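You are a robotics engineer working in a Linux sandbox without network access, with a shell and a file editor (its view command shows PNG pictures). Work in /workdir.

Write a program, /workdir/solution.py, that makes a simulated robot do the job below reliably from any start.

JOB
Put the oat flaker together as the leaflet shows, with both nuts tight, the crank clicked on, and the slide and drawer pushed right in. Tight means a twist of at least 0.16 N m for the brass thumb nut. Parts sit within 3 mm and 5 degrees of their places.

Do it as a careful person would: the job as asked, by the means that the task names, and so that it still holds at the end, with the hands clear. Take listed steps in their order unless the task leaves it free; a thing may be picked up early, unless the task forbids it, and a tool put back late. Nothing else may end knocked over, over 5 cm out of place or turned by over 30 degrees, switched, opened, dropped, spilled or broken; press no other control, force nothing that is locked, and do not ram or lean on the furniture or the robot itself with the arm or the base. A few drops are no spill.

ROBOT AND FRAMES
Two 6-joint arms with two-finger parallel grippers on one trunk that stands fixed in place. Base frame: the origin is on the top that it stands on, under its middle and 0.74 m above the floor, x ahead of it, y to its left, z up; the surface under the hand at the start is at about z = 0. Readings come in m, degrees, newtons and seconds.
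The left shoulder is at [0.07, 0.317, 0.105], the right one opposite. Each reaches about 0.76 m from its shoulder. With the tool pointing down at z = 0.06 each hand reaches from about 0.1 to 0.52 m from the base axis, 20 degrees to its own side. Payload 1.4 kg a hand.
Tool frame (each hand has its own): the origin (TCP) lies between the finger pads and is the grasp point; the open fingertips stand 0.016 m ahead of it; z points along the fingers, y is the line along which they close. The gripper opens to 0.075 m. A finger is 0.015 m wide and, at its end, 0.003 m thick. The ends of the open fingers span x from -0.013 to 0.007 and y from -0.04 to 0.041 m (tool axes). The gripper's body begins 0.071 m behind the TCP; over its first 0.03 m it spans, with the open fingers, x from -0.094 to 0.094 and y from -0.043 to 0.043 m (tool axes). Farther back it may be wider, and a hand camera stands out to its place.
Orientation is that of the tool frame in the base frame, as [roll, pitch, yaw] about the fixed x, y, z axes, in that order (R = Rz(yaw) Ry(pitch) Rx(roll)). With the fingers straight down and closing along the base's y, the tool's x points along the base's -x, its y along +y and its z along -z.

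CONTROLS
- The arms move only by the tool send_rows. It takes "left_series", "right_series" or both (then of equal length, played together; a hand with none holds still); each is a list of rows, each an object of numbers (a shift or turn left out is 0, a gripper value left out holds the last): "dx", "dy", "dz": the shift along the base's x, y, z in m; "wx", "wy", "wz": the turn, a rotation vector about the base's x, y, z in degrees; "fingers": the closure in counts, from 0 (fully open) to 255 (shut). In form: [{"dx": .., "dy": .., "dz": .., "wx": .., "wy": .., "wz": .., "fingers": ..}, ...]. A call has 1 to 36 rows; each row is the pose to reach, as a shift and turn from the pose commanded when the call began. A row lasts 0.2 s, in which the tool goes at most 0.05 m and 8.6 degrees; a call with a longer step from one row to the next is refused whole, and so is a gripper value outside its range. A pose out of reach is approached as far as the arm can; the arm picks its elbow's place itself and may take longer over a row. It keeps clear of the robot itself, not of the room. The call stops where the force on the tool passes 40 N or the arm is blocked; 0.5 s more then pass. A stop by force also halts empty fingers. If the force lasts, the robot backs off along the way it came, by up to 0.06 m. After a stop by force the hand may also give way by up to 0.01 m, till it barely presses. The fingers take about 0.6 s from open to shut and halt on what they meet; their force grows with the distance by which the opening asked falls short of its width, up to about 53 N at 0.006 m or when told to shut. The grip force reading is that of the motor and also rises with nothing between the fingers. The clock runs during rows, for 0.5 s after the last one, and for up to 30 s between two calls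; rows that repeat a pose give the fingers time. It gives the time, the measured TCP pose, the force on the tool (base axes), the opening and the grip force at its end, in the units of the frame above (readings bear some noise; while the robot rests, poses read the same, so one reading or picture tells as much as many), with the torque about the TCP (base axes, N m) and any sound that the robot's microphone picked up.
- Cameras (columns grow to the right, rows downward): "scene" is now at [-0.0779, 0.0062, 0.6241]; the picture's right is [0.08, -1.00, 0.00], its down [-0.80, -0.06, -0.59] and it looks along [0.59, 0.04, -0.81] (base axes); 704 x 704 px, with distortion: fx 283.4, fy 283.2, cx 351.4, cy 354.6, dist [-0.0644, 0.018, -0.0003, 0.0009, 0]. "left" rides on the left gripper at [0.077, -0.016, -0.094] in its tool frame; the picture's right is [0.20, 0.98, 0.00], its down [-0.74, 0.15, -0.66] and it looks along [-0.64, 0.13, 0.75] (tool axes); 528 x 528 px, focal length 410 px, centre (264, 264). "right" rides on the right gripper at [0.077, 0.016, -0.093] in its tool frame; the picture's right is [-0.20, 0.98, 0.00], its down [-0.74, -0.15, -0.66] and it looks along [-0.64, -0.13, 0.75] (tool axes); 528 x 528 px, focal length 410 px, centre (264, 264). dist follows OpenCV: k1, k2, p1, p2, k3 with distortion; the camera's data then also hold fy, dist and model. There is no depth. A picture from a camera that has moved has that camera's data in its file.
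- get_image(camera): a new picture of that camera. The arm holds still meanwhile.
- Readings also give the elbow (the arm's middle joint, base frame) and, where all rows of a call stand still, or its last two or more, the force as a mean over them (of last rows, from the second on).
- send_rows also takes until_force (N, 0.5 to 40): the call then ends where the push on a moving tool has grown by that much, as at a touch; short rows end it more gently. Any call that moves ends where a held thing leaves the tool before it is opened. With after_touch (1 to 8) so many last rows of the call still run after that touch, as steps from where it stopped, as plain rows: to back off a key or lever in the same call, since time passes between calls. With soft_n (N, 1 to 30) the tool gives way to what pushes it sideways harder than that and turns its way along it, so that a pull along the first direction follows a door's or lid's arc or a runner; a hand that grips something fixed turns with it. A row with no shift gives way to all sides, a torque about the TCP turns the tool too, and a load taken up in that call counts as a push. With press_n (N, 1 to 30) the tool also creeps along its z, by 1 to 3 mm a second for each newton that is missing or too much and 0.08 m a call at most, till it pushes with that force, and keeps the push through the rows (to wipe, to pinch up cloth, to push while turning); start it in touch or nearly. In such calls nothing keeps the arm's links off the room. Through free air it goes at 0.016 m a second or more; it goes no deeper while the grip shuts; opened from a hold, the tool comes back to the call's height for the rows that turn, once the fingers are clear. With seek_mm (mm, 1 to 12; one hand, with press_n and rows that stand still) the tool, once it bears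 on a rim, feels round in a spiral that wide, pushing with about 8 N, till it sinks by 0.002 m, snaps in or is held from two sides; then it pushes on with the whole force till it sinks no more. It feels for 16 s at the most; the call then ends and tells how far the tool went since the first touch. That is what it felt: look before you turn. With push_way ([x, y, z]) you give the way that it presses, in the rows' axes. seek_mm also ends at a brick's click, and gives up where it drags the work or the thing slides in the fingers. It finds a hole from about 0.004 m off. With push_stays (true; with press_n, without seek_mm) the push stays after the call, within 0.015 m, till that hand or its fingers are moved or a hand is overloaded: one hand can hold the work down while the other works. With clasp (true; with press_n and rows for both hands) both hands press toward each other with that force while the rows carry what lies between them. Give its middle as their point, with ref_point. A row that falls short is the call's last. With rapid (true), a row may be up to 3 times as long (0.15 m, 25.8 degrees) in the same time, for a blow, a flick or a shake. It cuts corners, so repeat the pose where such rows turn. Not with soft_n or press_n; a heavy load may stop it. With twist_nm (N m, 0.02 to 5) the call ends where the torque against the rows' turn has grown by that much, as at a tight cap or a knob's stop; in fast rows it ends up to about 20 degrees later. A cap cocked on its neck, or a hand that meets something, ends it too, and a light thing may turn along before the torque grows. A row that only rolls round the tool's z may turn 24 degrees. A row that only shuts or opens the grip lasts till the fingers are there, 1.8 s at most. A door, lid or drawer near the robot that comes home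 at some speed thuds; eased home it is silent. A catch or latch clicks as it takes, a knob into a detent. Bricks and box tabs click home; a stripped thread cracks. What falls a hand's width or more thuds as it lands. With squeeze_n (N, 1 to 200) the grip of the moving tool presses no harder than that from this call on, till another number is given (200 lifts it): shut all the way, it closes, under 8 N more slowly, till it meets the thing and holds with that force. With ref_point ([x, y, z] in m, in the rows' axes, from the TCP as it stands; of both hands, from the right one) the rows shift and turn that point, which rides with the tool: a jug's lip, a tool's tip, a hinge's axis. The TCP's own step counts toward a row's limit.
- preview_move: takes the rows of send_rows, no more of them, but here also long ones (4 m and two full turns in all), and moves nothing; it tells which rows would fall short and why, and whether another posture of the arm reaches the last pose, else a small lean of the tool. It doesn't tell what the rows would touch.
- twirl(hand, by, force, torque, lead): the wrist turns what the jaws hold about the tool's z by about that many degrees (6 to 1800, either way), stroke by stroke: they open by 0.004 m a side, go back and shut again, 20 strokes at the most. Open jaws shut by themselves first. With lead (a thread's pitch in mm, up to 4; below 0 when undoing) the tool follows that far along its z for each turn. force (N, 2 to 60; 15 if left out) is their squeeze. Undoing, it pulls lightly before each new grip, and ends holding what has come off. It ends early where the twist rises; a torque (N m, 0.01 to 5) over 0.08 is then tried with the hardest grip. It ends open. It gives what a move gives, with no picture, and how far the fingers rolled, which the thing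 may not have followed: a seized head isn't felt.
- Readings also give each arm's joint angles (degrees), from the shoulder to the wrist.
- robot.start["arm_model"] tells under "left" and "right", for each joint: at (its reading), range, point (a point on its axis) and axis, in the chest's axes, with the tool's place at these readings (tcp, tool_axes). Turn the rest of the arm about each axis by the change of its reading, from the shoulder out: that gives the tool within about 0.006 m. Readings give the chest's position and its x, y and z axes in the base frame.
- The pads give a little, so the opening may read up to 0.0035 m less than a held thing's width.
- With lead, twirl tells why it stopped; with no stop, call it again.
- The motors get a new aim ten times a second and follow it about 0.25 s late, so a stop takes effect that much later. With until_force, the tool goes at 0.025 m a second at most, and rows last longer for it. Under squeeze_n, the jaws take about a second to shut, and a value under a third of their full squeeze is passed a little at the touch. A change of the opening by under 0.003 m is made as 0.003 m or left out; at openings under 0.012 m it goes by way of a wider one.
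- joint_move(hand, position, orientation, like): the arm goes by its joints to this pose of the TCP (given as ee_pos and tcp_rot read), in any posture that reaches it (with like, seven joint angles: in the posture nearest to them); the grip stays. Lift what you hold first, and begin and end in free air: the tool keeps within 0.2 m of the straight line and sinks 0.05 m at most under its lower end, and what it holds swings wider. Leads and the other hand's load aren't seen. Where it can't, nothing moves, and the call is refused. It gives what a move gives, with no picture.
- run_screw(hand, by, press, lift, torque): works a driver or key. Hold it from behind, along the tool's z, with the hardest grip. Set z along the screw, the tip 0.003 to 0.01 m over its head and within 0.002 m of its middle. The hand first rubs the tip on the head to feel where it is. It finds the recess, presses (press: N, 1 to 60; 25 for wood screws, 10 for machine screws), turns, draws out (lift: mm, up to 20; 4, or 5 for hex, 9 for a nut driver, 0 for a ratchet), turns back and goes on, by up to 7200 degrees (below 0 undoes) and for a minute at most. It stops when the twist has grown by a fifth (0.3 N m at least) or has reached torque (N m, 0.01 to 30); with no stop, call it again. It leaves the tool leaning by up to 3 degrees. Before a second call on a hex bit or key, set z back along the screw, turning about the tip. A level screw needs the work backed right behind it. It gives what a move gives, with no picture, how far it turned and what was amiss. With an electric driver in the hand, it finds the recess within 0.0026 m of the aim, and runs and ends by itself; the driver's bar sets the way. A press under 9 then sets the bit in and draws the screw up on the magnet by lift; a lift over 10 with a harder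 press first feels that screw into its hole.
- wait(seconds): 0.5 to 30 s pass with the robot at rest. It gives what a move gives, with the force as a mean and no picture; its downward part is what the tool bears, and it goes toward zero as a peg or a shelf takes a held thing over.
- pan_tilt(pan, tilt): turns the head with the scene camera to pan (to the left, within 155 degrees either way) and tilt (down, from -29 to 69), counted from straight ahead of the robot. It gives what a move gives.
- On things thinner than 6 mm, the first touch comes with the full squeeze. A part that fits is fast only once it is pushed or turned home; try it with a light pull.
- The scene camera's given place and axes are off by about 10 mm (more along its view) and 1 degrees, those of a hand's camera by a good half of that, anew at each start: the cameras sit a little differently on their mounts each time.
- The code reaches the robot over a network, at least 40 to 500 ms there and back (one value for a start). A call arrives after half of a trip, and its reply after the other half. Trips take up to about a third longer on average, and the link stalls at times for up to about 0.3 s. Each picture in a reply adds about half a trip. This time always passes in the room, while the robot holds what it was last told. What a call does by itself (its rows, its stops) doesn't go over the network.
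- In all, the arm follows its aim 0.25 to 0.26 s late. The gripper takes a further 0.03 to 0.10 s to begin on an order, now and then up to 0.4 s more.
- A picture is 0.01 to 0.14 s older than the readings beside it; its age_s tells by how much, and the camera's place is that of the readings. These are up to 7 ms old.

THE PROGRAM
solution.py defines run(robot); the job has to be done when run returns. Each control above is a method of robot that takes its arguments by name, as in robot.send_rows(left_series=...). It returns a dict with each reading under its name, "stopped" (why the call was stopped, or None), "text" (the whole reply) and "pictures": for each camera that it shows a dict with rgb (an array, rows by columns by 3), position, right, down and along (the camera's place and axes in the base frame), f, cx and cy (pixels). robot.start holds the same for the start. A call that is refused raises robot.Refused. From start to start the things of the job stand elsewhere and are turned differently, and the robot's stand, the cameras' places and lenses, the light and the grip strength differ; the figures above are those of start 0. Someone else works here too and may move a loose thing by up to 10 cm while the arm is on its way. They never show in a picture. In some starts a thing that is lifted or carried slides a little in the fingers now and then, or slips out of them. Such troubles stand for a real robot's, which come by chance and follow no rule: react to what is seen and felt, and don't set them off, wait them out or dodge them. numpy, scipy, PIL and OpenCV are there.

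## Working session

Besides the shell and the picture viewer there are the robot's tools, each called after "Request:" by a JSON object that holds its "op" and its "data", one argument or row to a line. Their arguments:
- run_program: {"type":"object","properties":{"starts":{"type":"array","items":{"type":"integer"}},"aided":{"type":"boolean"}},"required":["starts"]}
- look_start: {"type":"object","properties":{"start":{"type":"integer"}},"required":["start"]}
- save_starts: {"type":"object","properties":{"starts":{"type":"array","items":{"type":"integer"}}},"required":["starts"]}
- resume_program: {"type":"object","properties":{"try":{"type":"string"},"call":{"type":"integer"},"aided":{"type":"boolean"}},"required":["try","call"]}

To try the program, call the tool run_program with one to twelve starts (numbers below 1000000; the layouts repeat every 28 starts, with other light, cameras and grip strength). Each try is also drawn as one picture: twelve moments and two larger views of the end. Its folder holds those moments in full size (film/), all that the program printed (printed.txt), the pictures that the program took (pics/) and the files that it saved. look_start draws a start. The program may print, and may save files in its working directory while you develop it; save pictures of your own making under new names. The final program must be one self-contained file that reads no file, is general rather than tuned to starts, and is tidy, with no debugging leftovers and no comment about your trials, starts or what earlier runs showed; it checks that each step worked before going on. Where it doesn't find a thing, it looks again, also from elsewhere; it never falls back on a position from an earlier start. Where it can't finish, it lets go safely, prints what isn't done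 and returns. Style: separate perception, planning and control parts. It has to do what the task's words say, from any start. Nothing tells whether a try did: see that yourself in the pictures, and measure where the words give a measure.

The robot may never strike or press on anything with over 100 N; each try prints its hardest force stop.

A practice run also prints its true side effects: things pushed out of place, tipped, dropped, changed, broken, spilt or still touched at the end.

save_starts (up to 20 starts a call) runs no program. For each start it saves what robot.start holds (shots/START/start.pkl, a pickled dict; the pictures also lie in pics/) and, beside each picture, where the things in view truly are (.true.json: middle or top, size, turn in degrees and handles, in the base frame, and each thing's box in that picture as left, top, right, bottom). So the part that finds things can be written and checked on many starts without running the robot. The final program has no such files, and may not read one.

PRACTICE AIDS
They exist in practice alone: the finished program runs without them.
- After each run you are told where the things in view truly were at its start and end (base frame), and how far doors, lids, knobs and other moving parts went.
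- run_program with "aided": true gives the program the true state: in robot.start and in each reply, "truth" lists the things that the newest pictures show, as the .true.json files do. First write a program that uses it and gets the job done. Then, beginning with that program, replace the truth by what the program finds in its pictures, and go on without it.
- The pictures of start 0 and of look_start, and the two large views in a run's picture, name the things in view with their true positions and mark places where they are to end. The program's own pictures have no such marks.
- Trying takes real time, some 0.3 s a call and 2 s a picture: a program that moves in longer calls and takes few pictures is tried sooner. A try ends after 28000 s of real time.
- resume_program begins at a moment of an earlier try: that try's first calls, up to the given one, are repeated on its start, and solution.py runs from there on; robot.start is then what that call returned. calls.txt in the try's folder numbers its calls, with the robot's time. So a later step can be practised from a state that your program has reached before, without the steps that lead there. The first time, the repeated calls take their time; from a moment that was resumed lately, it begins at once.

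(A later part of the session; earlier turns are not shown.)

```bash
cd /workdir; cat src/k_handling.py src/l_fastening.py dev/harness.py dev/exp1.py dev/main1.py dev/ov.py
```

```text
# =====================================================================================
# Control: picking up, putting down and putting in
# =====================================================================================


class Handling(Looking):
    """What the two arms can do with one part at a time."""

    def pick(self, thing, move):
        arm, kind = move.arm, thing.kind
        grasp, width = kind.grasps[move.grasp], kind.widths[move.grasp]
        self.travel(arm, pose(move.source.way) @ thing.pose @ grasp, width + 2 * move.source.gap)
        found = find_again(self.world, self.cameras.of_hand(arm), thing)
        show(found, "before grasp")  #D
        if found.support[thing] < 0.4:
            raise Trouble("the %s is no longer where it lay" % kind.name)
        found.accept()
        arm.settle(thing.pose @ grasp)
        arm.fingers(0, squeeze_n=50)
        miss = difference(np.eye(4), inverse(arm.pose) @ thing.pose @ grasp)
        log("closed", arm.opening * 1e3, width * 1e3, miss * U, arm.force)  #D
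        if not -0.004 < arm.opening - width < 0.003:
            self.withdraw(arm, move.source)
            raise Trouble("the fingers missed the %s" % kind.name)
        thing.holder = arm
        thing.grip = thing.grasped = displaced(np.eye(4), miss * [1, 0, 1, 0, 1, 0]) @ inverse(grasp)
        arm.weight, arm.centre = WEIGHTS[kind.name], apply(thing.grip, thing.shape.middle)
        self.lead(thing, between(thing.pose, pose(move.source.way) @ thing.pose, 0.012))
        self.sight(thing, anchored=False)

    def withdraw(self, arm, stop):
        arm.weight = 0.0
        arm.fingers(arm.opening + 2 * stop.gap + 0.001)
        arm.line(pose(stop.way) @ arm.goal)

    def let_go(self, thing, stop):
        arm, thing.place, thing.holder = thing.holder, thing.pose, None
        self.withdraw(arm, stop)

    def put_down(self, thing, stop):
        arm = thing.holder
        self.travel(arm, stop.route[0] @ inverse(thing.grip))
        arm.line(lifted(stop.place, -0.002) @ inverse(thing.grip), step=0.01)
        self.let_go(thing, stop)
        thing.place = stop.place

    def fetch(self, thing, seats):
        """Takes a loose thing in a grasp that suits one of the seats; gives that seat."""
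        for _ in range(5):
            if not self.locate(thing):
                self.world.lose(thing)
                raise Trouble("the %s is not where it lay" % thing.kind.name)
            moves = plan_moves(self.world, thing, seats)
            if moves is None:
                raise Trouble("no hand can take the %s to its place" % thing.kind.name)
            log("moves", thing.kind.name, thing.middle * 1e3, [(m.arm.side, m.grasp, (m.target.place @ thing.kind.grasps[m.grasp])[:3, 2], m.target.place[:2, 3] * 1e3) for m in moves])  #D
            self.pick(thing, moves[0])
            if len(moves) == 1:
                return moves[0].target
            self.put_down(thing, moves[0].target)
        raise Trouble("the %s does not come to lie as needed" % thing.kind.name)

    def make_way(self, thing, seats):
        """Moves a loose thing to a free spot, and if it can, to one that suits its own seats."""
        if not self.locate(thing):
            return self.world.lose(thing)
        moves = plan_detour(self.world, thing, seats)
        if moves is None:
            raise Trouble("the %s cannot be moved out of the way" % thing.kind.name)
        log("detour", thing.kind.name, thing.middle * 1e3, [(m.arm.side, m.grasp, (m.target.place @ thing.kind.grasps[m.grasp])[:3, 2], m.target.place[:2, 3] * 1e3) for m in moves])  #D
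        self.pick(thing, moves[0])
        self.put_down(thing, moves[0].target)

    def lead(self, thing, places, seat=None, pushes=0.0):
        """Leads a held thing through poses, pushing it into the seat with so many newtons."""
        arm, tools = thing.holder, [place @ inverse(thing.grip) for place in places]
        if seat is None:
            return self.must(arm.through(tools))
        point = apply(thing.grip @ inverse(seat.home), seat.edge)
        return self.must(arm.through(tools, forces=np.outer(pushes, seat.inward), point=point))

    def enter(self, thing, seat):
        """Gets a held part started in its seat, trying round about where it stays on the rim."""
        arm, random = thing.holder, np.random.default_rng(0)
        self.travel(arm, seat.route[0] @ inverse(thing.grip))
        if seat.view:
            self.watch(thing, seat)
        self.sight(thing)
        for attempt in range(12):
            aside = pose(np.cross(seat.inward, random.normal(0, min(attempt, 5) * 0.0002, 3)))
            places = [aside @ seat.at(row) for row in seat.entry]
            arm.settle(places[0] @ inverse(thing.grip))
            self.sight(thing)
            log("hover", difference(places[0], thing.pose) * U)  #D
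            log("sag", arm.joints - arm.aim, arm.bracing(arm.aim, -Z, arm.centre))  #D
            self.lead(thing, places[1:] + places[-1:], seat, seat.push * np.clip(np.arange(len(places)) + 3.5 - len(places), 0, 1))
            short = seat.out(thing.pose) - seat.out(places[-1])
            log("entered", attempt, "short %.1f" % (short * 1e3), difference(places[-1], thing.pose) * U, arm.force)  #D
            if short < 0.4 * (seat.depth - seat.out(places[-1])):
                return
            self.lead(thing, [pose(-0.006 * seat.inward) @ places[-2], pose(-0.006 * seat.inward) @ places[0]])
        raise Trouble("the %s does not go in" % thing.kind.name)

    def sink(self, thing, seat):
        """Takes a part that has entered its seat as far as the hand goes along, rocking it where it sticks."""
        goal = seat.out(seat.place)
        self.lead(thing, between(seat.out_by(seat.out(thing.pose)), seat.out_by(goal - 0.002), 0.005))
        for rocking in (1.5, 3, 3, 4, 4, 4):
            log("sunk", rocking, "short %.1f" % ((seat.out(thing.pose) - goal) * 1e3), difference(seat.place, thing.pose) * U, thing.holder.force)  #D
            if seat.out(thing.pose) < goal + 0.0012:
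                break
            deeper = seat.out_by(max(goal - 0.002, seat.out(thing.pose) - 0.008))
            self.lead(thing, [displaced(deeper, np.r_[0, 0, 0, sign * rocking * axis]) for axis in seat.axes.T for sign in BOTH]
                      + between(deeper, seat.out_by(max(goal - 0.002, seat.out(deeper) - 0.005)), 0.005))
        self.lead(thing, [seat.out_by(seat.out(thing.pose))])

    def inspect(self, thing, seat, arm):
        found = find_in_seat(self.world, self.cameras.of_hand(arm), thing, seat)
        show(found, "inspect")  #D
        found.accept()
        log("error", thing.kind.name, difference(seat.home, thing.place) * U)  #D
        thing.place, thing.fitted = seat.home, True

    def recover(self):
        """After a failed step, sets down what the hands still hold and leaves them open in free air."""
        for arm in self.arms:
            thing = self.world.load(arm)
            if thing and arm.opening < 0.0015 + 0.3 * thing.kind.widths.min() or thing and "left the tool" in arm.reply["text"]:
                self.world.lose(thing)
                arm.fingers(0.01)
            elif thing:
                arm.line(lifted(arm.goal, 0.02))
                self.set_aside(thing)

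    def set_aside(self, thing):
        arm = thing.holder
        grasping = Grasping(self.world, arm, thing)
        grasp = int(np.argmin(np.abs(thing.kind.grasps - inverse(thing.grip)).sum(axis=(1, 2))))
        for stop in sorted(table_halts(self.world, thing), key=lambda each: grasping.costs(each)[grasp]):
            grasping.check(stop, grasp)
            if np.isfinite(grasping.costs(stop)[grasp]):
                return self.put_down(thing, stop)
        raise Trouble("there is no room to put the %s down" % thing.kind.name)

    def next_loose(self, name):
        if not self.world.loose(name) and not self.search(KINDS[name], self.world.last_seen.get(name)):
            raise Trouble("no %s is to be found" % name)
        return min(self.world.loose(name), key=lambda thing: norm(thing.middle - self.world.frame.middle))
# =====================================================================================
# Control: screwing and pushing home
# =====================================================================================


class Fastening(Handling):
    """What makes a part fast once it has been put in."""

    TIGHT = 0.33

    def start_thread(self, nut, seat):
        """Sets a held nut on its stud.  The thread has caught when a light pull leaves the nut there."""
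        arm, random = nut.holder, np.random.default_rng(0)
        for attempt in range(10):
            aside = pose(np.cross(Z, random.normal(0, min(attempt, 5) * 0.0002, 3)))
            self.travel(arm, seat.route[0] @ inverse(nut.grip))
            self.sight(nut)
            places = [aside @ seat.at(row) for row in seat.entry]
            arm.settle(places[0] @ inverse(nut.grip))
            self.sight(nut)
            log("hover", difference(places[0], nut.pose) * U)  #D
            self.lead(nut, places[1:] + places[-1:] + places[-2::-1])
            log("pulled", attempt, difference(seat.place, nut.pose) * U, arm.force)  #D
            if seat.out(nut.pose) < seat.depth:
                return self.lead(nut, [seat.place])
        raise Trouble("the nut does not catch on its thread")

    def screw_down(self, nut, seat):
        """Turns a nut down stroke by stroke, with a grip that slips before it could harm the thread."""
        arm, tools = turning_strokes(self.world, nut)
        if tools is None or len(tools) < 5:
            raise Trouble("no hand can turn the nut")
        log("strokes", arm.side, len(tools), tools[0][2, 2])  #D
        advance = THREAD_PITCH * MM * abs(wrap(yaw_of(tools[-1]) - yaw_of(tools[0]))) / 360
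        self.travel(arm, lifted(nut.place @ tools[len(tools) // 2], 0.02), 0.034)
        self.steady(arm)
        poses = list(nut.place @ tools)
        back = poses[len(poses) // 2:0:-1]
        for _ in range(int(1.5 * THREAD_LENGTH * MM / advance)):
            rows = [lifted(T, 0.004) for T in back] + [lifted(poses[0], 0.001), poses[0], poses[0]]
            self.must(arm.through(rows, opening=0.033, squeeze_n=200))
            self.must(arm.through(poses[:2], opening=0, squeeze_n=27))
            log("stroke", "%.2f" % arm.twist, arm.opening * 1e3, difference(poses[1], arm.pose) * U)  #D
            if not 0.02 < arm.opening < 0.026:
                raise Trouble("the fingers missed the nut")
            if arm.twist > 0.13 and self.tighten(arm, poses[1:]):
                nut.place = seat.home
                return self.withdraw(arm, seat)
            self.must(arm.through(poses[2:]))
            nut.place = lifted(nut.place, -min(advance, seat.out(nut.place)))
            poses = list(nut.place @ tools)
            back = poses[:0:-1]
        self.withdraw(arm, seat)
        raise Trouble("the nut does not get tight")

    def tighten(self, arm, poses):
        """Turns on in small steps with a hard grip; tells whether the nut took the full twist."""
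        arm.fingers(0, squeeze_n=200)
        for T in [T for a, b in zip(poses[:4], poses[1:]) for T in between(a, b, 1, 2.1)]:
            self.must(arm.through([T]))
            log("tighten", "%.2f" % arm.twist, arm.torque[2])  #D
            if arm.twist > self.TIGHT:
                self.must(arm.through([arm.pose]))
                return True
        return False

    def click_on(self, crank, seat):
        """Pushes a held crank along its axle, harder and harder; tells whether it snapped on."""
        places = [seat.out_by(-0.001)] * 3
        for force in (4, 10, 14, 17, 19):
            self.lead(crank, places, seat, force)
            log("push", force, difference(seat.home, crank.pose) * U, crank.holder.force)  #D
            snapped = "snap" in crank.holder.heard
            if snapped or seat.out(crank.pose) > 0.003:
                break
        self.lead(crank, places, seat, [force / 2, 0, 0])
        return snapped

    def push(self, thing, point, stroke, forces, most=60):
        """Pushes a point of a thing with shut fingertips: by the stroke, then with each force till something snaps."""
        for arm, tool in pushing_poses(self.world, thing, point, stroke, most):
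            try:
                self.travel(arm, pose(-0.02 * unit(stroke)) @ tool, 0.0)
            except Trouble:
                continue
            self.steady(arm)
            arm.settle(tool)
            for force in forces:
                poses = between(arm.goal, pose(stroke) @ tool, 0.004) + [pose(stroke) @ tool] * 2
                stopped = arm.through(poses, forces=force * unit(stroke), point=PUSH_POINT)
                log("pushed", force, stopped, difference(pose(stroke) @ tool, arm.pose) * U, arm.force)  #D
                heard = arm.heard
                if heard or stopped:
                    break
            arm.through([arm.goal] * 2, forces=np.outer([force / 2 * (not stopped), 0], unit(stroke)), point=PUSH_POINT)
            arm.line(pose(stroke - 0.025 * unit(stroke)) @ tool)
            return heard
        raise Trouble("no hand can push the %s" % thing.kind.name)
"""development only: loads src, logs, checkpoints, overlays"""
import os
os.environ['OMP_NUM_THREADS']=os.environ['OPENBLAS_NUM_THREADS']='1'
import glob, pickle, time, sys, json, traceback, io
for _f in sorted(glob.glob('/workdir/src/*.py')): exec(compile(open(_f).read(),_f,'exec'))
cv2.setNumThreads(1)
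np.set_printoptions(precision=2,suppress=True,linewidth=170)
_log=open('log.txt','a',buffering=1); T0=time.time(); U=np.array([1e3,1e3,1e3,1,1,1])
class Spy:
    def __init__(s,robot,n=0): s._r=robot; s.start=robot.start; s.n=n; s.Refused=robot.Refused; s.t=0; s.last_truth=[]; s.keep(robot.start)
    def keep(s,r):
        s.t=r.get('t',s.t)
        if r.get('truth'): s.last_truth=r['truth']
    def __getattr__(s,name):
        f=getattr(s._r,name)
        def g(**k):
            r=f(**k); s.n+=1; s.keep(r); s.last=r
            extra={a:b for a,b in k.items() if 'series' not in a and a!='camera'}
            if r.get('stopped') or 'out of reach' in r.get('text','') or 'sound' in r.get('text','').lower() or VERBOSE and extra: log('  call',name,extra,'stopped:',r.get('stopped'),'|',' / '.join(l for l in r['text'].split('\n') if not l.startswith(('left_','right_','chest','head','t:','truth','left joints','right joints')))[:500])
            odd={a:b for a,b in r.items() if not a.startswith(('left_','right_','chest','head pan','truth','left joints','right joints')) and a not in ('t','text','pictures','stopped','taken','stops so far') and not a.startswith('stopped in') and 'out of reach' not in a}
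            if odd: log('  ODD',name,str(odd)[:300])
            return r
        return g
SPY=None; VERBOSE=False
def log(*a):
    print('[%d %.0fs r%.0f c%.0f]'%(SPY.n,SPY.t,time.time()-T0,time.process_time()) if SPY else '',*a,file=_log)
def overlay(items,size=None,gamma=0.75):
    pic=items[0][0]; pts=[pic.project(apply(T,sh.points[visible_edges(pic,sh,T,o)])) for _,sh,T,o in items]
    k=1.5; box=np.array([0,0,pic.size])
    if size and len(pts[0]):
        lo,hi=pts[0].min(0),pts[0].max(0); w=max((hi-lo).max()*1.5+30,160); box=np.array([*((lo+hi)/2-w/2),w]); k=size/w
    n=size or int(box[2]*k); M=np.array([[k,0,-box[0]*k],[0,k,-box[1]*k]])
    im=(255*(np.clip(cv2.warpAffine(pic.rgb,M,(n,n),flags=cv2.INTER_CUBIC),0,255)/255)**gamma).astype(np.uint8)
    for P,c in zip(pts,[(0,255,0),(0,255,255),(255,255,0),(255,0,255)]*9):
        for p in (P-box[:2])*k: cv2.circle(im,(int(p[0]*8),int(p[1]*8)),6,c,-1,cv2.LINE_AA,3)
    return im[::-1,::-1].copy() if pic.size==528 else im
def show(adj,name,size=None):
    items=adj.fit.items
    for i,pic in enumerate(dict.fromkeys(it[0] for it in items)):
        cv2.imwrite('o%04d_%s%s.jpg'%(SPY.n,name.replace(' ','_'),'_b'*i),overlay([it for it in items if it[0] is pic],size)[...,::-1])
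    log('  fit',name,' '.join('%s %.2f/%d'%(t.kind.name,adj.support[t],adj.count[t]) for t in adj.things),'x',(adj.fit.x.reshape(-1,6)*U).round(1).tolist())
class _P(pickle.Pickler):
    def persistent_id(s,o):
        if isinstance(o,Spy): return ('robot',)
        if isinstance(o,Kind) and KINDS.get(o.name) is o: return ('kind',o.name)
        if isinstance(o,Shape):
            for k in KINDS.values():
                if k.shape is o: return ('shape',k.name)
        if isinstance(o,type) and globals().get(o.__name__) is o and o.__module__ not in sys.builtin_module_names and o.__name__ in OWN: return ('class',o.__name__)
class _U(pickle.Unpickler):
    def persistent_load(s,p): return {'robot':lambda:SPY,'kind':lambda:KINDS[p[1]],'shape':lambda:KINDS[p[1]].shape,'class':lambda:globals()[p[1]]}[p[0]]()
import re
OWN={m for _f in glob.glob('/workdir/src/*.py') for m in re.findall(r'^class (\w+)',open(_f).read(),re.M)}
def checkpoint(job,name=''):
    with open('ck%04d.pkl'%SPY.n,'wb') as f: _P(f).dump(job)
    log('CHECKPOINT',name)
def restore(path,cls=None):
    SPY.n=int(path[-8:-4]); job=_U(open(path,'rb')).load()
    if cls: job.__class__=cls
    for a in job.arms: a.__dict__.setdefault('refused',[])
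    return job
def keep(pic,name):
    if pic is not None: cv2.imwrite('o%04d_%s.jpg'%(SPY.n,name),(255*(pic.rgb[::-1,::-1,::-1]/255)**.7).astype(np.uint8),[1,97])
def start_number(): return int(re.findall(r'start(\d+)',os.getcwd())[0])
def spy(robot):
    global SPY; SPY=Spy(robot); return SPY
NAMES={'bronze bush':'bush','long roller':'long roller','short roller':'short roller','clear guard':'guard','bearing clamp':'clamp','oat hopper':'hopper','feed slide':'slide','hopper lid':'lid','flake drawer':'drawer','brass thumb nut':'nut','flaker crank':'crank'}
def truth_in_frame(job,name):
    F=inverse(job.world.frame.place)
    return [((apply(F,t['centre'])*1e3).round(1).tolist(),round(t['yaw']),t['tilt']) for t in getattr(SPY,'last_truth',[]) if NAMES.get(t['name'])==name]
exec(open('/workdir/dev/harness.py').read())
def run(robot):
    robot=spy(robot); s=restore('/workdir/runs/031_start16/ck0525.pkl',Fastening); w=s.world; F=w.frame.place; s.watcher=None
    try:
        th=s.next_loose('hopper'); seat=s.fetch(th,hopper_seats(F)); a=th.holder; checkpoint(s,'held')
        s.enter(th,seat); s.sink(th,seat); s.sight(th); log('seated',difference(seat.home,th.pose)*U); s.let_go(th,seat)
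        found=Adjustment(w,[s.cameras.of_hand(x) for x in s.arms],{th:ANYHOW},[w.frame]); show(found,'inspect'); found.accept(); log('error',difference(seat.home,th.place)*U)
        th.fitted=True; s.watcher=None; checkpoint(s,'hopper')
        for arm,az,el in ((s.left,-40,10),(s.left,-10,25),(s.right,40,10),(s.right,10,0)): keep(s.look(arm,apply(th.place,[-.042,0,.022]),0.16,el,az,w.things),'slot')
    except Exception: log(traceback.format_exc())
exec(open('/workdir/dev/harness.py').read())
def next_loose(s,name):
    if not s.world.loose(name): s.search(KINDS[name])
    return min(s.world.loose(name),key=lambda t:norm(t.middle-s.world.frame.middle))
def put_in(s,name,seats):
    th=next_loose(s,name); seat=s.fetch(th,seats); a=th.holder
    s.enter(th,seat); s.sink(th,seat); s.let_go(th,seat); s.inspect(th,seat,a); checkpoint(s,name)
def run(robot):
    robot=spy(robot); s=Handling(robot); w=s.world
    try:
        s.survey(); log('frame',w.frame.place[:2,3]*1e3,yaw_of(w.frame.place)); checkpoint(s,'calibrated'); F=w.frame.place
        for end in BOTH:
            for side in BOTH: put_in(s,'bush',bush_seats(F,end,side))
        put_in(s,'short roller',roller_seats(F,1,KINDS['short roller']))
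        put_in(s,'long roller',roller_seats(F,-1,KINDS['long roller']))
    except Exception: log(traceback.format_exc())
"""ov.py run cols size pattern... : sheet of overlays"""
import sys,glob,cv2,numpy as np,os
run=sys.argv[1]; D=sorted(glob.glob('/workdir/runs/*/'))[-1] if run=='-' else sorted(glob.glob(f'/workdir/runs/{run}*/'))[0]
cols,size=int(sys.argv[2]),int(sys.argv[3]); ims=[]
for p in sys.argv[4:]:
    p,*box=p.split(':')
    for f in sorted(glob.glob(D+p+'*.jpg')+glob.glob(D+p+'*.png')):
        im=cv2.imread(f)
        if f.endswith(('left.png','right.png')): im=im[::-1,::-1]
        if box: x,y,w=[int(float(v)*im.shape[0]) for v in box[0].split(',')]; im=im[y:y+w,x:x+w]
        im=cv2.resize(im,(size,size),interpolation=cv2.INTER_AREA if size<im.shape[0] else cv2.INTER_CUBIC); cv2.putText(im,os.path.basename(f)[:-4],(4,16),0,.5,(0,255,255),1); ims.append(im)
ims=ims[:24]
while len(ims)%cols: ims.append(np.zeros_like(ims[0]))
cv2.imwrite('/workdir/view/a.png',np.vstack([np.hstack(ims[i:i+cols]) for i in range(0,len(ims),cols)]))
```

```bash
cd /workdir; cat src/f_vision.py | sed -n 1,233p
```

```text
# =====================================================================================
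# Perception: fitting shapes to the edges in pictures
# =====================================================================================


def camera_pose(data):
    u, _, vt = np.linalg.svd(np.array([data["right"], data["down"], data["along"]], float).T)
    return pose(data["position"], u @ vt)


class Picture:
    """One camera picture.  Points are given to it in the camera's own frame."""

    def __init__(self, data):
        self.pose, self.arm = camera_pose(data), None
        self.rgb = np.asarray(data["rgb"])[..., :3].astype(np.float32)
        self.size = self.rgb.shape[0]
        self.f = float(data["f"])
        self.centre = np.array([data["cx"], data["cy"]], float) - 0.5
        if data.get("dist") is not None:
            K = np.array([[self.f, 0, self.centre[0]], [0, data["fy"], self.centre[1]], [0, 0, 1]])
            square = K.copy()
            square[1, 1] = self.f
            self.rgb = cv2.undistort(self.rgb, K, np.array(data["dist"], float), None, square)
        self.smooth = cv2.GaussianBlur(self.rgb, (0, 0), 0.6)
        self.blockers = []
        self._maps = {}

    def project(self, points):
        return points[..., :2] / np.maximum(points[..., 2:], 1e-3) * self.f + self.centre

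    def rays(self, pixels):
        flat = (np.asarray(pixels, float) - self.centre) / self.f
        return np.concatenate([flat, np.ones_like(flat[..., :1])], -1)

    def inside(self, pixels, border=3):
        return ((pixels > border) & (pixels < self.size - 1 - border)).all(-1)

    def sample(self, pixels, image=None):
        grid = np.asarray(pixels, np.float32).reshape(len(pixels), -1, 2)
        image = self.smooth if image is None else image
        return cv2.remap(image, grid, None, cv2.INTER_LINEAR, borderMode=cv2.BORDER_REPLICATE)

    def tints(self):
        """Redness and yellowness of each pixel against the table round about, which has (1, 0)."""
        logs = np.log(cv2.GaussianBlur(self.rgb, (0, 0), 0.9) + 10)
        red, yellow = logs[..., 0] - logs[..., 1], logs[..., 1] - logs[..., 2]
        reddest = red - np.abs(yellow) >= np.percentile(red - np.abs(yellow), 90)
        table = (red > 0.5 * np.median(red[reddest])) & (np.abs(yellow - np.median(yellow[reddest])) < 0.1)

        def spread(values):
            small = cv2.resize(values.astype(np.float32), None, fx=0.125, fy=0.125, interpolation=cv2.INTER_AREA)
            return cv2.resize(cv2.GaussianBlur(small, (0, 0), 3), values.shape)

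        def of_table(values):
            return (spread(values * table) + 0.002 * np.median(values[table])) / (spread(table) + 0.002)

        return np.stack([red / of_table(red), yellow - of_table(yellow)], -1)

    def outline(self, shape, T, canvas=None, corner=(0, 0), scale=1.0):
        """Fills in what a shape covers, on a canvas that shows the picture from a corner on."""
        canvas = np.zeros((self.size, self.size), np.uint8) if canvas is None else canvas
        for solid in shape.solids:
            points = apply(T, solid.points)
            if points[:, 2].max() > 0.02:
                points[:, 2] = np.maximum(points[:, 2], 0.02)
                pixels = (self.project(points) + 0.5 - corner) / scale - 0.5
                cv2.fillConvexPoly(canvas, cv2.convexHull(np.round(8 * pixels).astype(np.int32)), 1, shift=3)
        return canvas

    def on_table(self, pixels, height=0.0):
        """Where the rays through the pixels meet a level plane, in the base frame."""
        rays = self.rays(pixels) @ self.pose[:3, :3].T
        return self.pose[:3, 3] + rays * (height - self.pose[2, 3]) / np.minimum(rays[..., 2:], -1e-3)

    def edge_profiles(self, pixels, normals, reach):
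        """Edge strength along each normal, in half-pixel steps out to the reach."""
        steps = np.arange(-2 * reach - 1, 2 * reach + 2) / 2
        line = pixels[:, None] + steps[:, None] * normals[:, None]
        along = (normals[:, ::-1] * [1, -1])[:, None]
        colour = sum(self.sample(line + k * along) for k in (-1.5, 0, 1.5)) / 3
        slope = np.linalg.norm(colour[:, 2:] - colour[:, :-2], axis=2)
        level = cv2.blur(colour.mean(2), (9, 1))[:, 1:-1]
        return steps[1:-1], slope / np.sqrt(level + 25) * 10

    def direction_maps(self, tolerance):
        """For 12 directions, how clearly such an edge passes within about the tolerance of each cell."""
        if tolerance not in self._maps:
            image = cv2.GaussianBlur(self.rgb, (0, 0), 0.9)
            gx, gy = (cv2.Sobel(image, cv2.CV_32F, 1 - k, k, scale=1 / 8) for k in (0, 1))
            xx, yy, xy = (gx * gx).sum(2), (gy * gy).sum(2), (gx * gy).sum(2)
            power = np.hypot(xx - yy, 2 * xy) * 100 / (image.mean(2) + 25)
            angle = np.arctan2(2 * xy, xx - yy)
            maps = []
            for k in range(12):
                m = power / (power + 16) * np.maximum(np.cos(angle - k * np.pi / 6), 0) ** 4
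                m = cv2.dilate(m.astype(np.float32), np.ones((tolerance + 1 - tolerance % 2,) * 2, np.uint8))
                maps.append(cv2.GaussianBlur(m, (0, 0), 0.4 * tolerance)[::2, ::2])
            maps = np.array(maps)
            self._maps[tolerance] = maps - 0.7 * maps.mean(0)
        return self._maps[tolerance]


def visible_edges(picture, shape, T, others=()):
    """Indices of the shape's edge points that show when it has the pose T in the camera's frame."""
    index = shape.seen_from(inverse(T)[:3, 3])
    points = apply(T, shape.points[index])
    keep = (points[:, 2] > 0.02) & picture.inside(picture.project(points))
    for other, place, grow in list(picture.blockers) + list(others):
        back = inverse(place)
        keep[keep] = ~other.hides(back[:3, 3], apply(back, points[keep]), grow)
    return index[keep]


def edge_lines(picture, shape, T, index):
    """Pixels and unit normals of edge points, and how little each edge is foreshortened."""
    points = apply(T, shape.points[index])
    pixels = picture.project(points)
    along = picture.project(points + 1e-4 * shape.tangents[index] @ T[:3, :3].T) - pixels
    length = np.linalg.norm(along, axis=1) + 1e-12
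    return pixels, along[:, ::-1] * [1, -1] / length[:, None], length * points[:, 2] / (1e-4 * picture.f)


class Matches:
    """Model edge points paired with the picture edges found near them."""

    def __init__(self, picture, shape, T, others, reach):
        self.picture = picture
        index = visible_edges(picture, shape, T, others)
        pixels, normals, stretch = edge_lines(picture, shape, T, index)
        self.points, self.normals = shape.points[index], normals
        self.share = shape.weights[index] * np.minimum(stretch, 1)
        self.targets, self.quality = pixels, np.zeros(len(index))
        if len(index) == 0:
            return
        steps, strength = picture.edge_profiles(pixels, normals, reach + 1)
        peak = (strength[:, 1:-1] >= strength[:, :-2]) & (strength[:, 1:-1] > strength[:, 2:])
        value = strength[:, 1:-1] / (strength[:, 1:-1] + 8)
        off = steps[1:-1] / (0.6 * reach)
        if reach > 8:
            off = (steps[1:-1] - (normals @ self._common_shift(peak * value, reach))[:, None]) / 2.5
        best = np.argmax(peak * value * np.exp(-0.5 * off ** 2), axis=1)
        rows = np.arange(len(index))
        a, b, c = (strength[rows, best + k] for k in range(3))
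        offset = steps[best + 1] + 0.5 * np.clip(0.5 * (a - c) / np.minimum(a - 2 * b + c, -1e-6), -1, 1)
        self.targets = pixels + offset[:, None] * normals
        self.quality = peak[rows, best] * b ** 2 / (b ** 2 + 25)

    def _common_shift(self, peaks, reach):
        """The shift in the picture that brings most of the model's edges onto peaks."""
        some = slice(None, None, len(peaks) // 300 + 1)
        near = np.max([np.roll(peaks[some], k, 1) * np.exp(-k * k / 14) for k in range(-6, 7)], axis=0)
        shifts = np.array([s for s in itertools.product(range(-reach, reach + 1), repeat=2) if np.hypot(*s) <= reach])
        columns = np.round(2 * self.normals[some] @ shifts.T).astype(int) + near.shape[1] // 2
        score = self.share[some] @ np.take_along_axis(near, columns, 1)
        return shifts[np.argmax(score * (1 - 0.15 * (shifts ** 2).sum(1) / reach ** 2))]

    def errors(self, T):
        return ((self.picture.project(apply(T, self.points)) - self.targets) * self.normals).sum(1)

    def support(self, T, tolerance=1.0):
        """The share of the visible model edges that lie on a picture edge."""
        close = np.exp(-0.5 * (self.errors(T) / tolerance) ** 2)
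        return float((self.share * self.quality * close).sum() / (self.share.sum() + 3))


class Fit:
    """Robust least squares for parameters that place shapes in pictures.

    layout(parameters) returns one (picture, shape, pose in the camera's frame, hiding shapes) per
    item.  The parameters start at zero, where they are expected within the given spreads.
    """

    EDGE_NOISE = 0.8

    def __init__(self, layout, spreads, start=None, reaches=(6, 4, 3, 2, 2)):
        spreads = np.asarray(spreads, float)
        x = np.zeros(len(spreads)) if start is None else np.array(start, float)
        for reach in reaches:
            items = layout(x)
            self.matches = [Matches(*item, reach) for item in items]
            weight = np.concatenate([m.share * m.quality for m in self.matches]) / self.EDGE_NOISE ** 2
            errors = self._errors(items)
            slopes = np.stack([(self._errors(layout(x + 1e-3 * d)) - errors) / 1e-3 for d in np.diag(spreads)], 1)
            step = np.zeros(len(x))
            for scale in (0.6 * reach, 0.4 * reach, 0.25 * reach, 0.25 * reach):
                robust = weight / (1 + ((errors + slopes @ step) / scale) ** 2) ** 2
                normal = slopes.T @ (slopes * robust[:, None]) + np.eye(len(x))
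                step = -np.linalg.solve(normal, slopes.T @ (robust * errors) + x / spreads)
            x = x + step * spreads
        self.x, self.items = x, layout(x)
        self.covariance = np.linalg.inv(normal) * np.outer(spreads, spreads)
        self.supports = [m.support(item[2]) for m, item in zip(self.matches, self.items)]
        self.counts = [float(m.share.sum()) for m in self.matches]

    def _errors(self, items):
        return np.concatenate([m.errors(item[2]) for m, item in zip(self.matches, items)])


def nudged(T, step, about=(0, 0, 0)):
    """Pose T moved in its own axes by a shift and a turn about one of its points."""
    return T @ shift(*(np.asarray(about) + step[:3])) @ turn(step[3:6], 1.0) @ shift(*(-np.asarray(about)))


def slide_search(picture, shape, guesses, window, tolerance=4, others=(), keep=6):
    """Slides each guess over the picture by up to window pixels; gives the best (score, pose) pairs."""
    cells = int(window // 2)
    maps = np.pad(picture.direction_maps(tolerance), ((0, 0), (cells, cells), (cells, cells)))
    patches = np.lib.stride_tricks.sliding_window_view(maps, (2 * cells + 1,) * 2, axis=(1, 2))
    found, eyes, views = [], [], []
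    for T in guesses:
        eye = unit(inverse(T)[:3, 3] - shape.middle)
        known = np.argmax(np.array(eyes) @ eye) if eyes else None
        if known is None or eyes[known] @ eye < 0.995:
            index = visible_edges(picture, shape, T, others)
            known = len(eyes)
            eyes.append(eye)
            views.append(index[::len(index) // 160 + 1])
        index = views[known]
        pixels, normals, stretch = edge_lines(picture, shape, T, index)
        share = shape.weights[index] * np.minimum(stretch, 1)
        inside = picture.inside(pixels)
        if inside.sum() < 8:
            continue
        cell = np.round(pixels[inside] / 2).astype(int)
        direction = np.round(np.arctan2(normals[inside, 1], normals[inside, 0]) * 12 / np.pi).astype(int) % 12
        score = np.tensordot(share[inside].astype(np.float32), patches[direction, cell[:, 1], cell[:, 0]], 1)
        row, column = np.unravel_index(np.argmax(score), score.shape)
        middle = apply(T, shape.middle)
        moved = picture.rays(picture.project(middle) + 2 * (np.array([column, row]) - cells))
        found.append((score[row, column] / (share.sum() + 4), turn(np.cross(unit(middle), unit(moved)), 57.3) @ T))
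    return sorted(found, key=lambda pair: -pair[0])[:keep]
```

```bash
cd /workdir; ls runs/032_start16/*.jpg | tr '\n' ' '; python dev/ov.py 032 3 520 o0542 o0550 o0554
```

```text
runs/032_start16/o0528_locate_hopper.jpg runs/032_start16/o0533_before_grasp.jpg runs/032_start16/o0537_sight.jpg runs/032_start16/o0542_sight.jpg runs/032_start16/o0542_sight_b.jpg runs/032_start16/o0545_sight.jpg runs/032_start16/o0545_sight_b.jpg runs/032_start16/o0550_sight.jpg runs/032_start16/o0550_sight_b.jpg runs/032_start16/o0554_inspect.jpg runs/032_start16/o0554_inspect_b.jpg runs/032_start16/o0558_slot.jpg runs/032_start16/o0560_slot.jpg runs/032_start16/o0564_slot.jpg runs/032_start16/o0566_slot.jpg 
```

View /workdir/view/a.png

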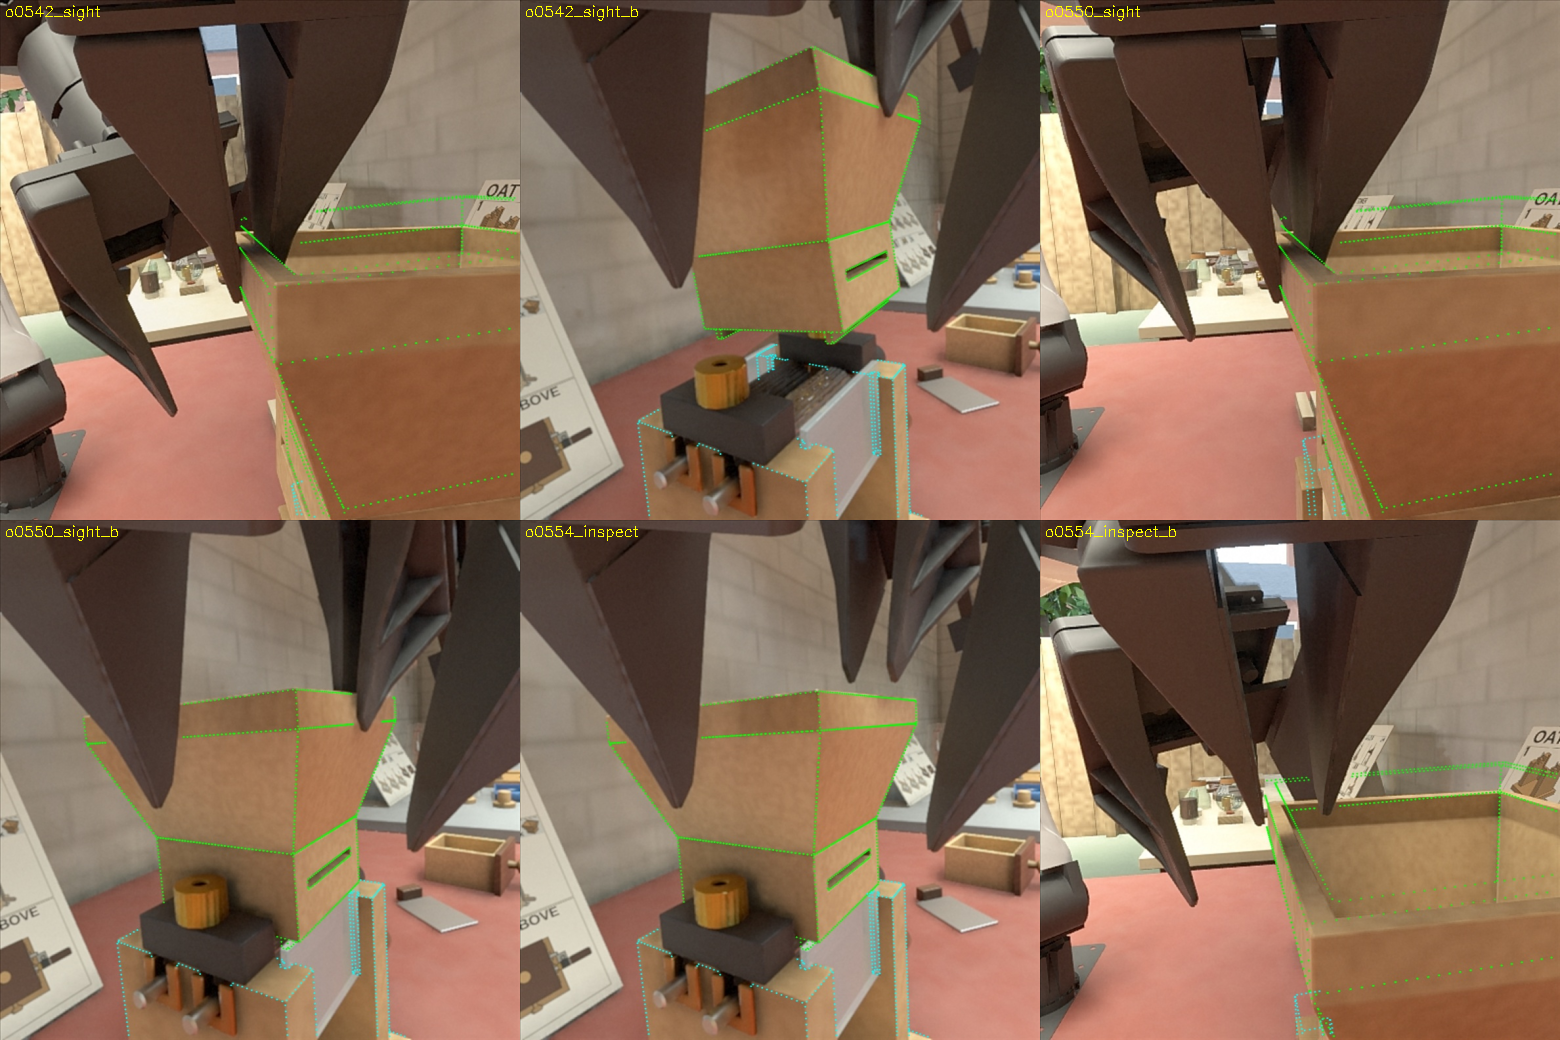

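```bash
cd /workdir; python dev/ov.py 032 2 700 o0558 o0560 o0564 o0566; cat dev/shapefit.py; cat /tmp/f1.py; tail -12 runs/032_start16/calls.txt; ls runs/032_start16/pics | tail
```

```text
"""parametric shape fit on saved pictures"""
import os; os.chdir('/tmp')
exec(open('/workdir/dev/harness.py').read())
from PIL import Image
def load(path):
    d=json.load(open(path+'.json')); d['rgb']=np.array(Image.open(path+'.png').convert('RGB')); return Picture(d)
def refit(pic,sh,T,reaches=(4,3,2)):
    f=Fit(lambda x:[(pic,sh,nudged(T,x,sh.middle),())],[.01]*3+[5]*3,reaches=reaches); return f.supports[0],f.items[0][2]
def descend(make,p,steps,views,rounds=3):
    p=dict(p)
    def ev(p):
        sh=make(**p); r=[refit(pic,sh,T) for pic,T in views]; return sum(a for a,_ in r),r
    best,r=ev(p)
    for k in range(rounds):
        for n,st in steps.items():
            for sg in (1,-1):
                while True:
                    q=dict(p); q[n]+=sg*st/(1+k); v,rr=ev(q)
                    if v<=best+1e-4: break
                    best,p,r=v,q,rr
        views[:]=[(pic,T) for (pic,_),(_,T) in zip(views,r)]
        print(round(best,3),[round(a,2) for a,_ in r],{a:round(b,2) for a,b in p.items()})
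    sh=make(**p); ims=[overlay([(pic,sh,T,())],480) for pic,T in views]
    cv2.imwrite('/workdir/view/a.png',np.hstack(ims)[...,::-1]); return p
def calibrated(job,path,opening=75):
    pic=load(path); arm=job.left if path.endswith('left') else job.right
    arm.read_pose=pic.pose@inverse(arm.nominal_camera); arm.heading=np.zeros(6); arm.correction=np.zeros(6)
    pic.pose=arm.pose@arm.camera; pic.blockers=[(hand_shape(opening),inverse(pic.pose)@arm.pose,0.001)]
    return pic
def job_at(path):
    global SPY; SPY=Spy.__new__(Spy); SPY.n=0; SPY.t=0; return restore(path)
def grid(pic,x,y,w,size=700,step=10):
    k=size/w; im=cv2.warpAffine(pic.rgb,np.array([[k,0,-x*k],[0,k,-y*k]]),(size,size),flags=cv2.INTER_CUBIC); im=(255*(np.clip(im,0,255)/255)**.6).astype(np.uint8)
    for u in range((x//step+1)*step,x+w,step):
        cv2.putText(im,str(u),(int((u-x)*k)-10,10),0,.35,(255,255,0)); 
        for v in range((y//step+1)*step,y+w,step): cv2.circle(im,(int((u-x)*k),int((v-y)*k)),1,(0,255,255),-1)
    for v in range((y//step+1)*step,y+w,step): cv2.putText(im,str(v),(0,int((v-y)*k)+4),0,.35,(255,255,0))
    return im
def lsq(make,p,spread,pics,Ws,pose_spread,cam=(.0006,.15),reaches=(14,10,7,5,4,3,2,2),which=None):
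    """joint fit of shape parameters, poses (one per entry of Ws; which[i] = pose of picture i) and camera corrections"""
    names=list(spread); p0=dict(p); which=which or [0]*len(pics); n=len(names); m=len(Ws)
    S=np.r_[[spread[k] for k in names],np.tile(pose_spread,m),np.tile([cam[0]]*3+[cam[1]]*3,len(pics))]; x=np.zeros(len(S))
    def P(x): return {**p0,**{k:p0[k]+v for k,v in zip(names,x[:n]*S[:n])}}
    def Ts(x):
        y=(x*S)[n:].reshape(-1,6); return [inverse(displaced(pic.pose,y[m+i]))@displaced(Ws[w],y[w]) for i,(pic,w) in enumerate(zip(pics,which))]
    def V(sh): return np.vstack([s.points for s in sh.solids]+[np.array(l,float)*MM for l in sh.lines])
    for reach in reaches:
        sh=make(**P(x)); v=V(sh); dv=np.stack([(V(make(**P(x+0.05*np.eye(len(x))[k])))-v)/0.05 for k in range(n)],2)
        pairs=[]; o=0
        for s in sh.solids:
            for a,b,_,_ in s.edges: pairs.append([o+np.argmin(np.abs(s.points-q).sum(1)) for q in (a,b)])
            o+=len(s.points)
        for l in sh.lines: pairs+=[[o+i,o+i+1] for i in range(len(l)-1)]; o+=len(l)
        pairs=np.array(pairs); A,B=v[pairs[:,0]],v[pairs[:,1]]
        M=[Matches(pic,sh,T,(),reach) for pic,T in zip(pics,Ts(x))]; J=[]
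        for q in M:
            t=np.clip(((q.points[:,None]-A)*(B-A)).sum(2)/((B-A)**2).sum(1),0,1); e=np.argmin(np.linalg.norm(A+t[...,None]*(B-A)-q.points[:,None],axis=2),1); t=t[np.arange(len(e)),e][:,None,None]
            J.append(dv[pairs[e,0]]*(1-t)+dv[pairs[e,1]]*t)
        def res(y): return np.concatenate([((pic.project(apply(T,q.points+j@(y-x)[:n]))-q.targets)*q.normals).sum(1) for pic,T,q,j in zip(pics,Ts(y),M,J)])
        w=np.concatenate([q.share*q.quality for q in M])/.64; e=res(x); D=np.stack([(res(x+1e-3*d)-e)/1e-3 for d in np.eye(len(x))],1); st=np.zeros(len(x))
        for sc in (.6,.4,.25,.25):
            r=w/(1+((e+D@st)/(sc*reach))**2)**2; N=D.T@(D*r[:,None])+np.eye(len(x)); st=-np.linalg.solve(N,D.T@(r*e)+x)
        x=x+st
    sd=np.sqrt(np.diag(np.linalg.inv(N)))*S; sh=make(**P(x))
    print(' '.join('%s=%.2f(%.2f)'%(k,P(x)[k],sd[i]) for i,k in enumerate(names))); print(((x*S)[n:].reshape(-1,6)*U).round(1).tolist())
    print('support',[round(Matches(pic,sh,T,(),2).support(T),2) for pic,T in zip(pics,Ts(x))])
    t=[overlay([(pic,sh,T,())],500) for pic,T in zip(pics,Ts(x))][:6]; t+=[np.zeros((500,500,3),np.uint8)]*(-len(t)%3)
    cv2.imwrite('/workdir/view/a.png',np.vstack([np.hstack(t[i:i+3]) for i in range(0,len(t),3)])[...,::-1]); return P(x)
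def PShape(solids,lines=(),spacing=.002):
    sh=Shape(solids,lines,spacing); sh.lines=lines; return sh
exec(open('/workdir/dev/shapefit.py').read())
job=job_at('/workdir/runs/031_start16/ck0525.pkl'); w=job.world
P=sorted(glob.glob('/workdir/runs/031_start16/pics/*right.png')); P=[p[:-4] for p in P]
what=sys.argv[1]
if what=='crank':
    pic=calibrated(job,P[-16]); pic.arm=job.right; c=w.named('crank')[0]; H=c.place
    a=Adjustment(w,[pic],{c:np.array([.003]*3+[1,15,1])},[w.frame]); print(a.support.values(),difference(H,a.poses[c])*U)
if what=='slide':
    def make(L,W,T,kx,ky,kz,k0): return PShape([block((0,L),(-W,W),(0,T)),block((-kx,0),(-ky,ky),(k0,kz))],spacing=.001)
    p=dict(L=78,W=25.5,T=3.5,kx=15.5,ky=14.4,kz=17.5,k0=0); pics=[calibrated(job,q) for q in P[-15:-10]]
    lsq(make,p,{**{k:1 for k in p},'W':.3,'k0':.01},pics,[w.named('slide')[0].place],ON_TABLE,(.001,.25),reaches=(24,14,10,7,5,4,3,2,2))
if what=='drawer':
    def make(L,W,H,t,tb,tf,f,fy,fz,f0,kz,r1,r2,k1,k2,fl):
        solids = [block((0, L), (-W, W), (0, fl)), block((-f, 0), (-fy, fy), (f0, fz))]
        solids += [block((0, L), (W * side, (W-t) * side), (fl, H)) for side in BOTH]
        solids += [block(xs, (t-W, W-t), (fl, H)) for xs in ((0, tf), (L-tb, L))]
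        return PShape(solids + [rod(0, (0, kz), r1, (-f, -k1), 0.5, 18), knob(0, (0, kz), r2, -k1, -k2)])
    p=dict(L=91.2,W=38.3,H=51.4,t=4.6,tb=4.6,tf=4.6,f=7.2,fy=46,fz=56.7,f0=0,kz=30,r1=4.8,r2=11,k1=18.2,k2=29.5,fl=4); pics=[calibrated(job,q) for q in P[-10:-5]]
    lsq(make,p,{**{k:1 for k in p},'fy':.3,'f0':.01},pics,[w.named('drawer')[0].place],ON_TABLE,(.001,.25),reaches=(24,14,10,7,5,4,3,2,2))
if what=='lid':
    def make(R,z0,z1,r,r1,r2,k1,k2): return PShape([block((-R,R),(-R,R),(z0-5,z1-5)),block((-r,r),(-r,r),(-5,z0-5)),rod(2,(0,0),r1,(z1-5,k1-5),.5,18),knob(2,(0,0),r2,k1-5,k2-5)])
    p=dict(R=61,z0=5,z1=11,r=53,r1=5.8,r2=12.2,k1=29,k2=39); pics=[calibrated(job,q) for q in P[-5:]]
    lsq(make,p,{**{k:1.5 for k in p},'R':.2,'k2':.4},pics,[w.named('lid')[0].place],ON_TABLE,(.001,.25),reaches=(24,14,10,7,5,4,3,2,2))
555 1189.9 s send_rows
556 1191.0 s joint_move
557 1193.0 s send_rows
558 1193.3 s get_image
559 1196.2 s send_rows
560 1196.5 s get_image
561 1202.2 s send_rows
562 1203.2 s joint_move
563 1207.7 s send_rows
564 1208.0 s get_image
565 1210.2 s send_rows
566 1210.5 s get_image
616_right.json
616_right.png
620_left.json
620_left.png
622_left.json
622_left.png
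626_right.json
626_right.png
628_right.json
628_right.png
```

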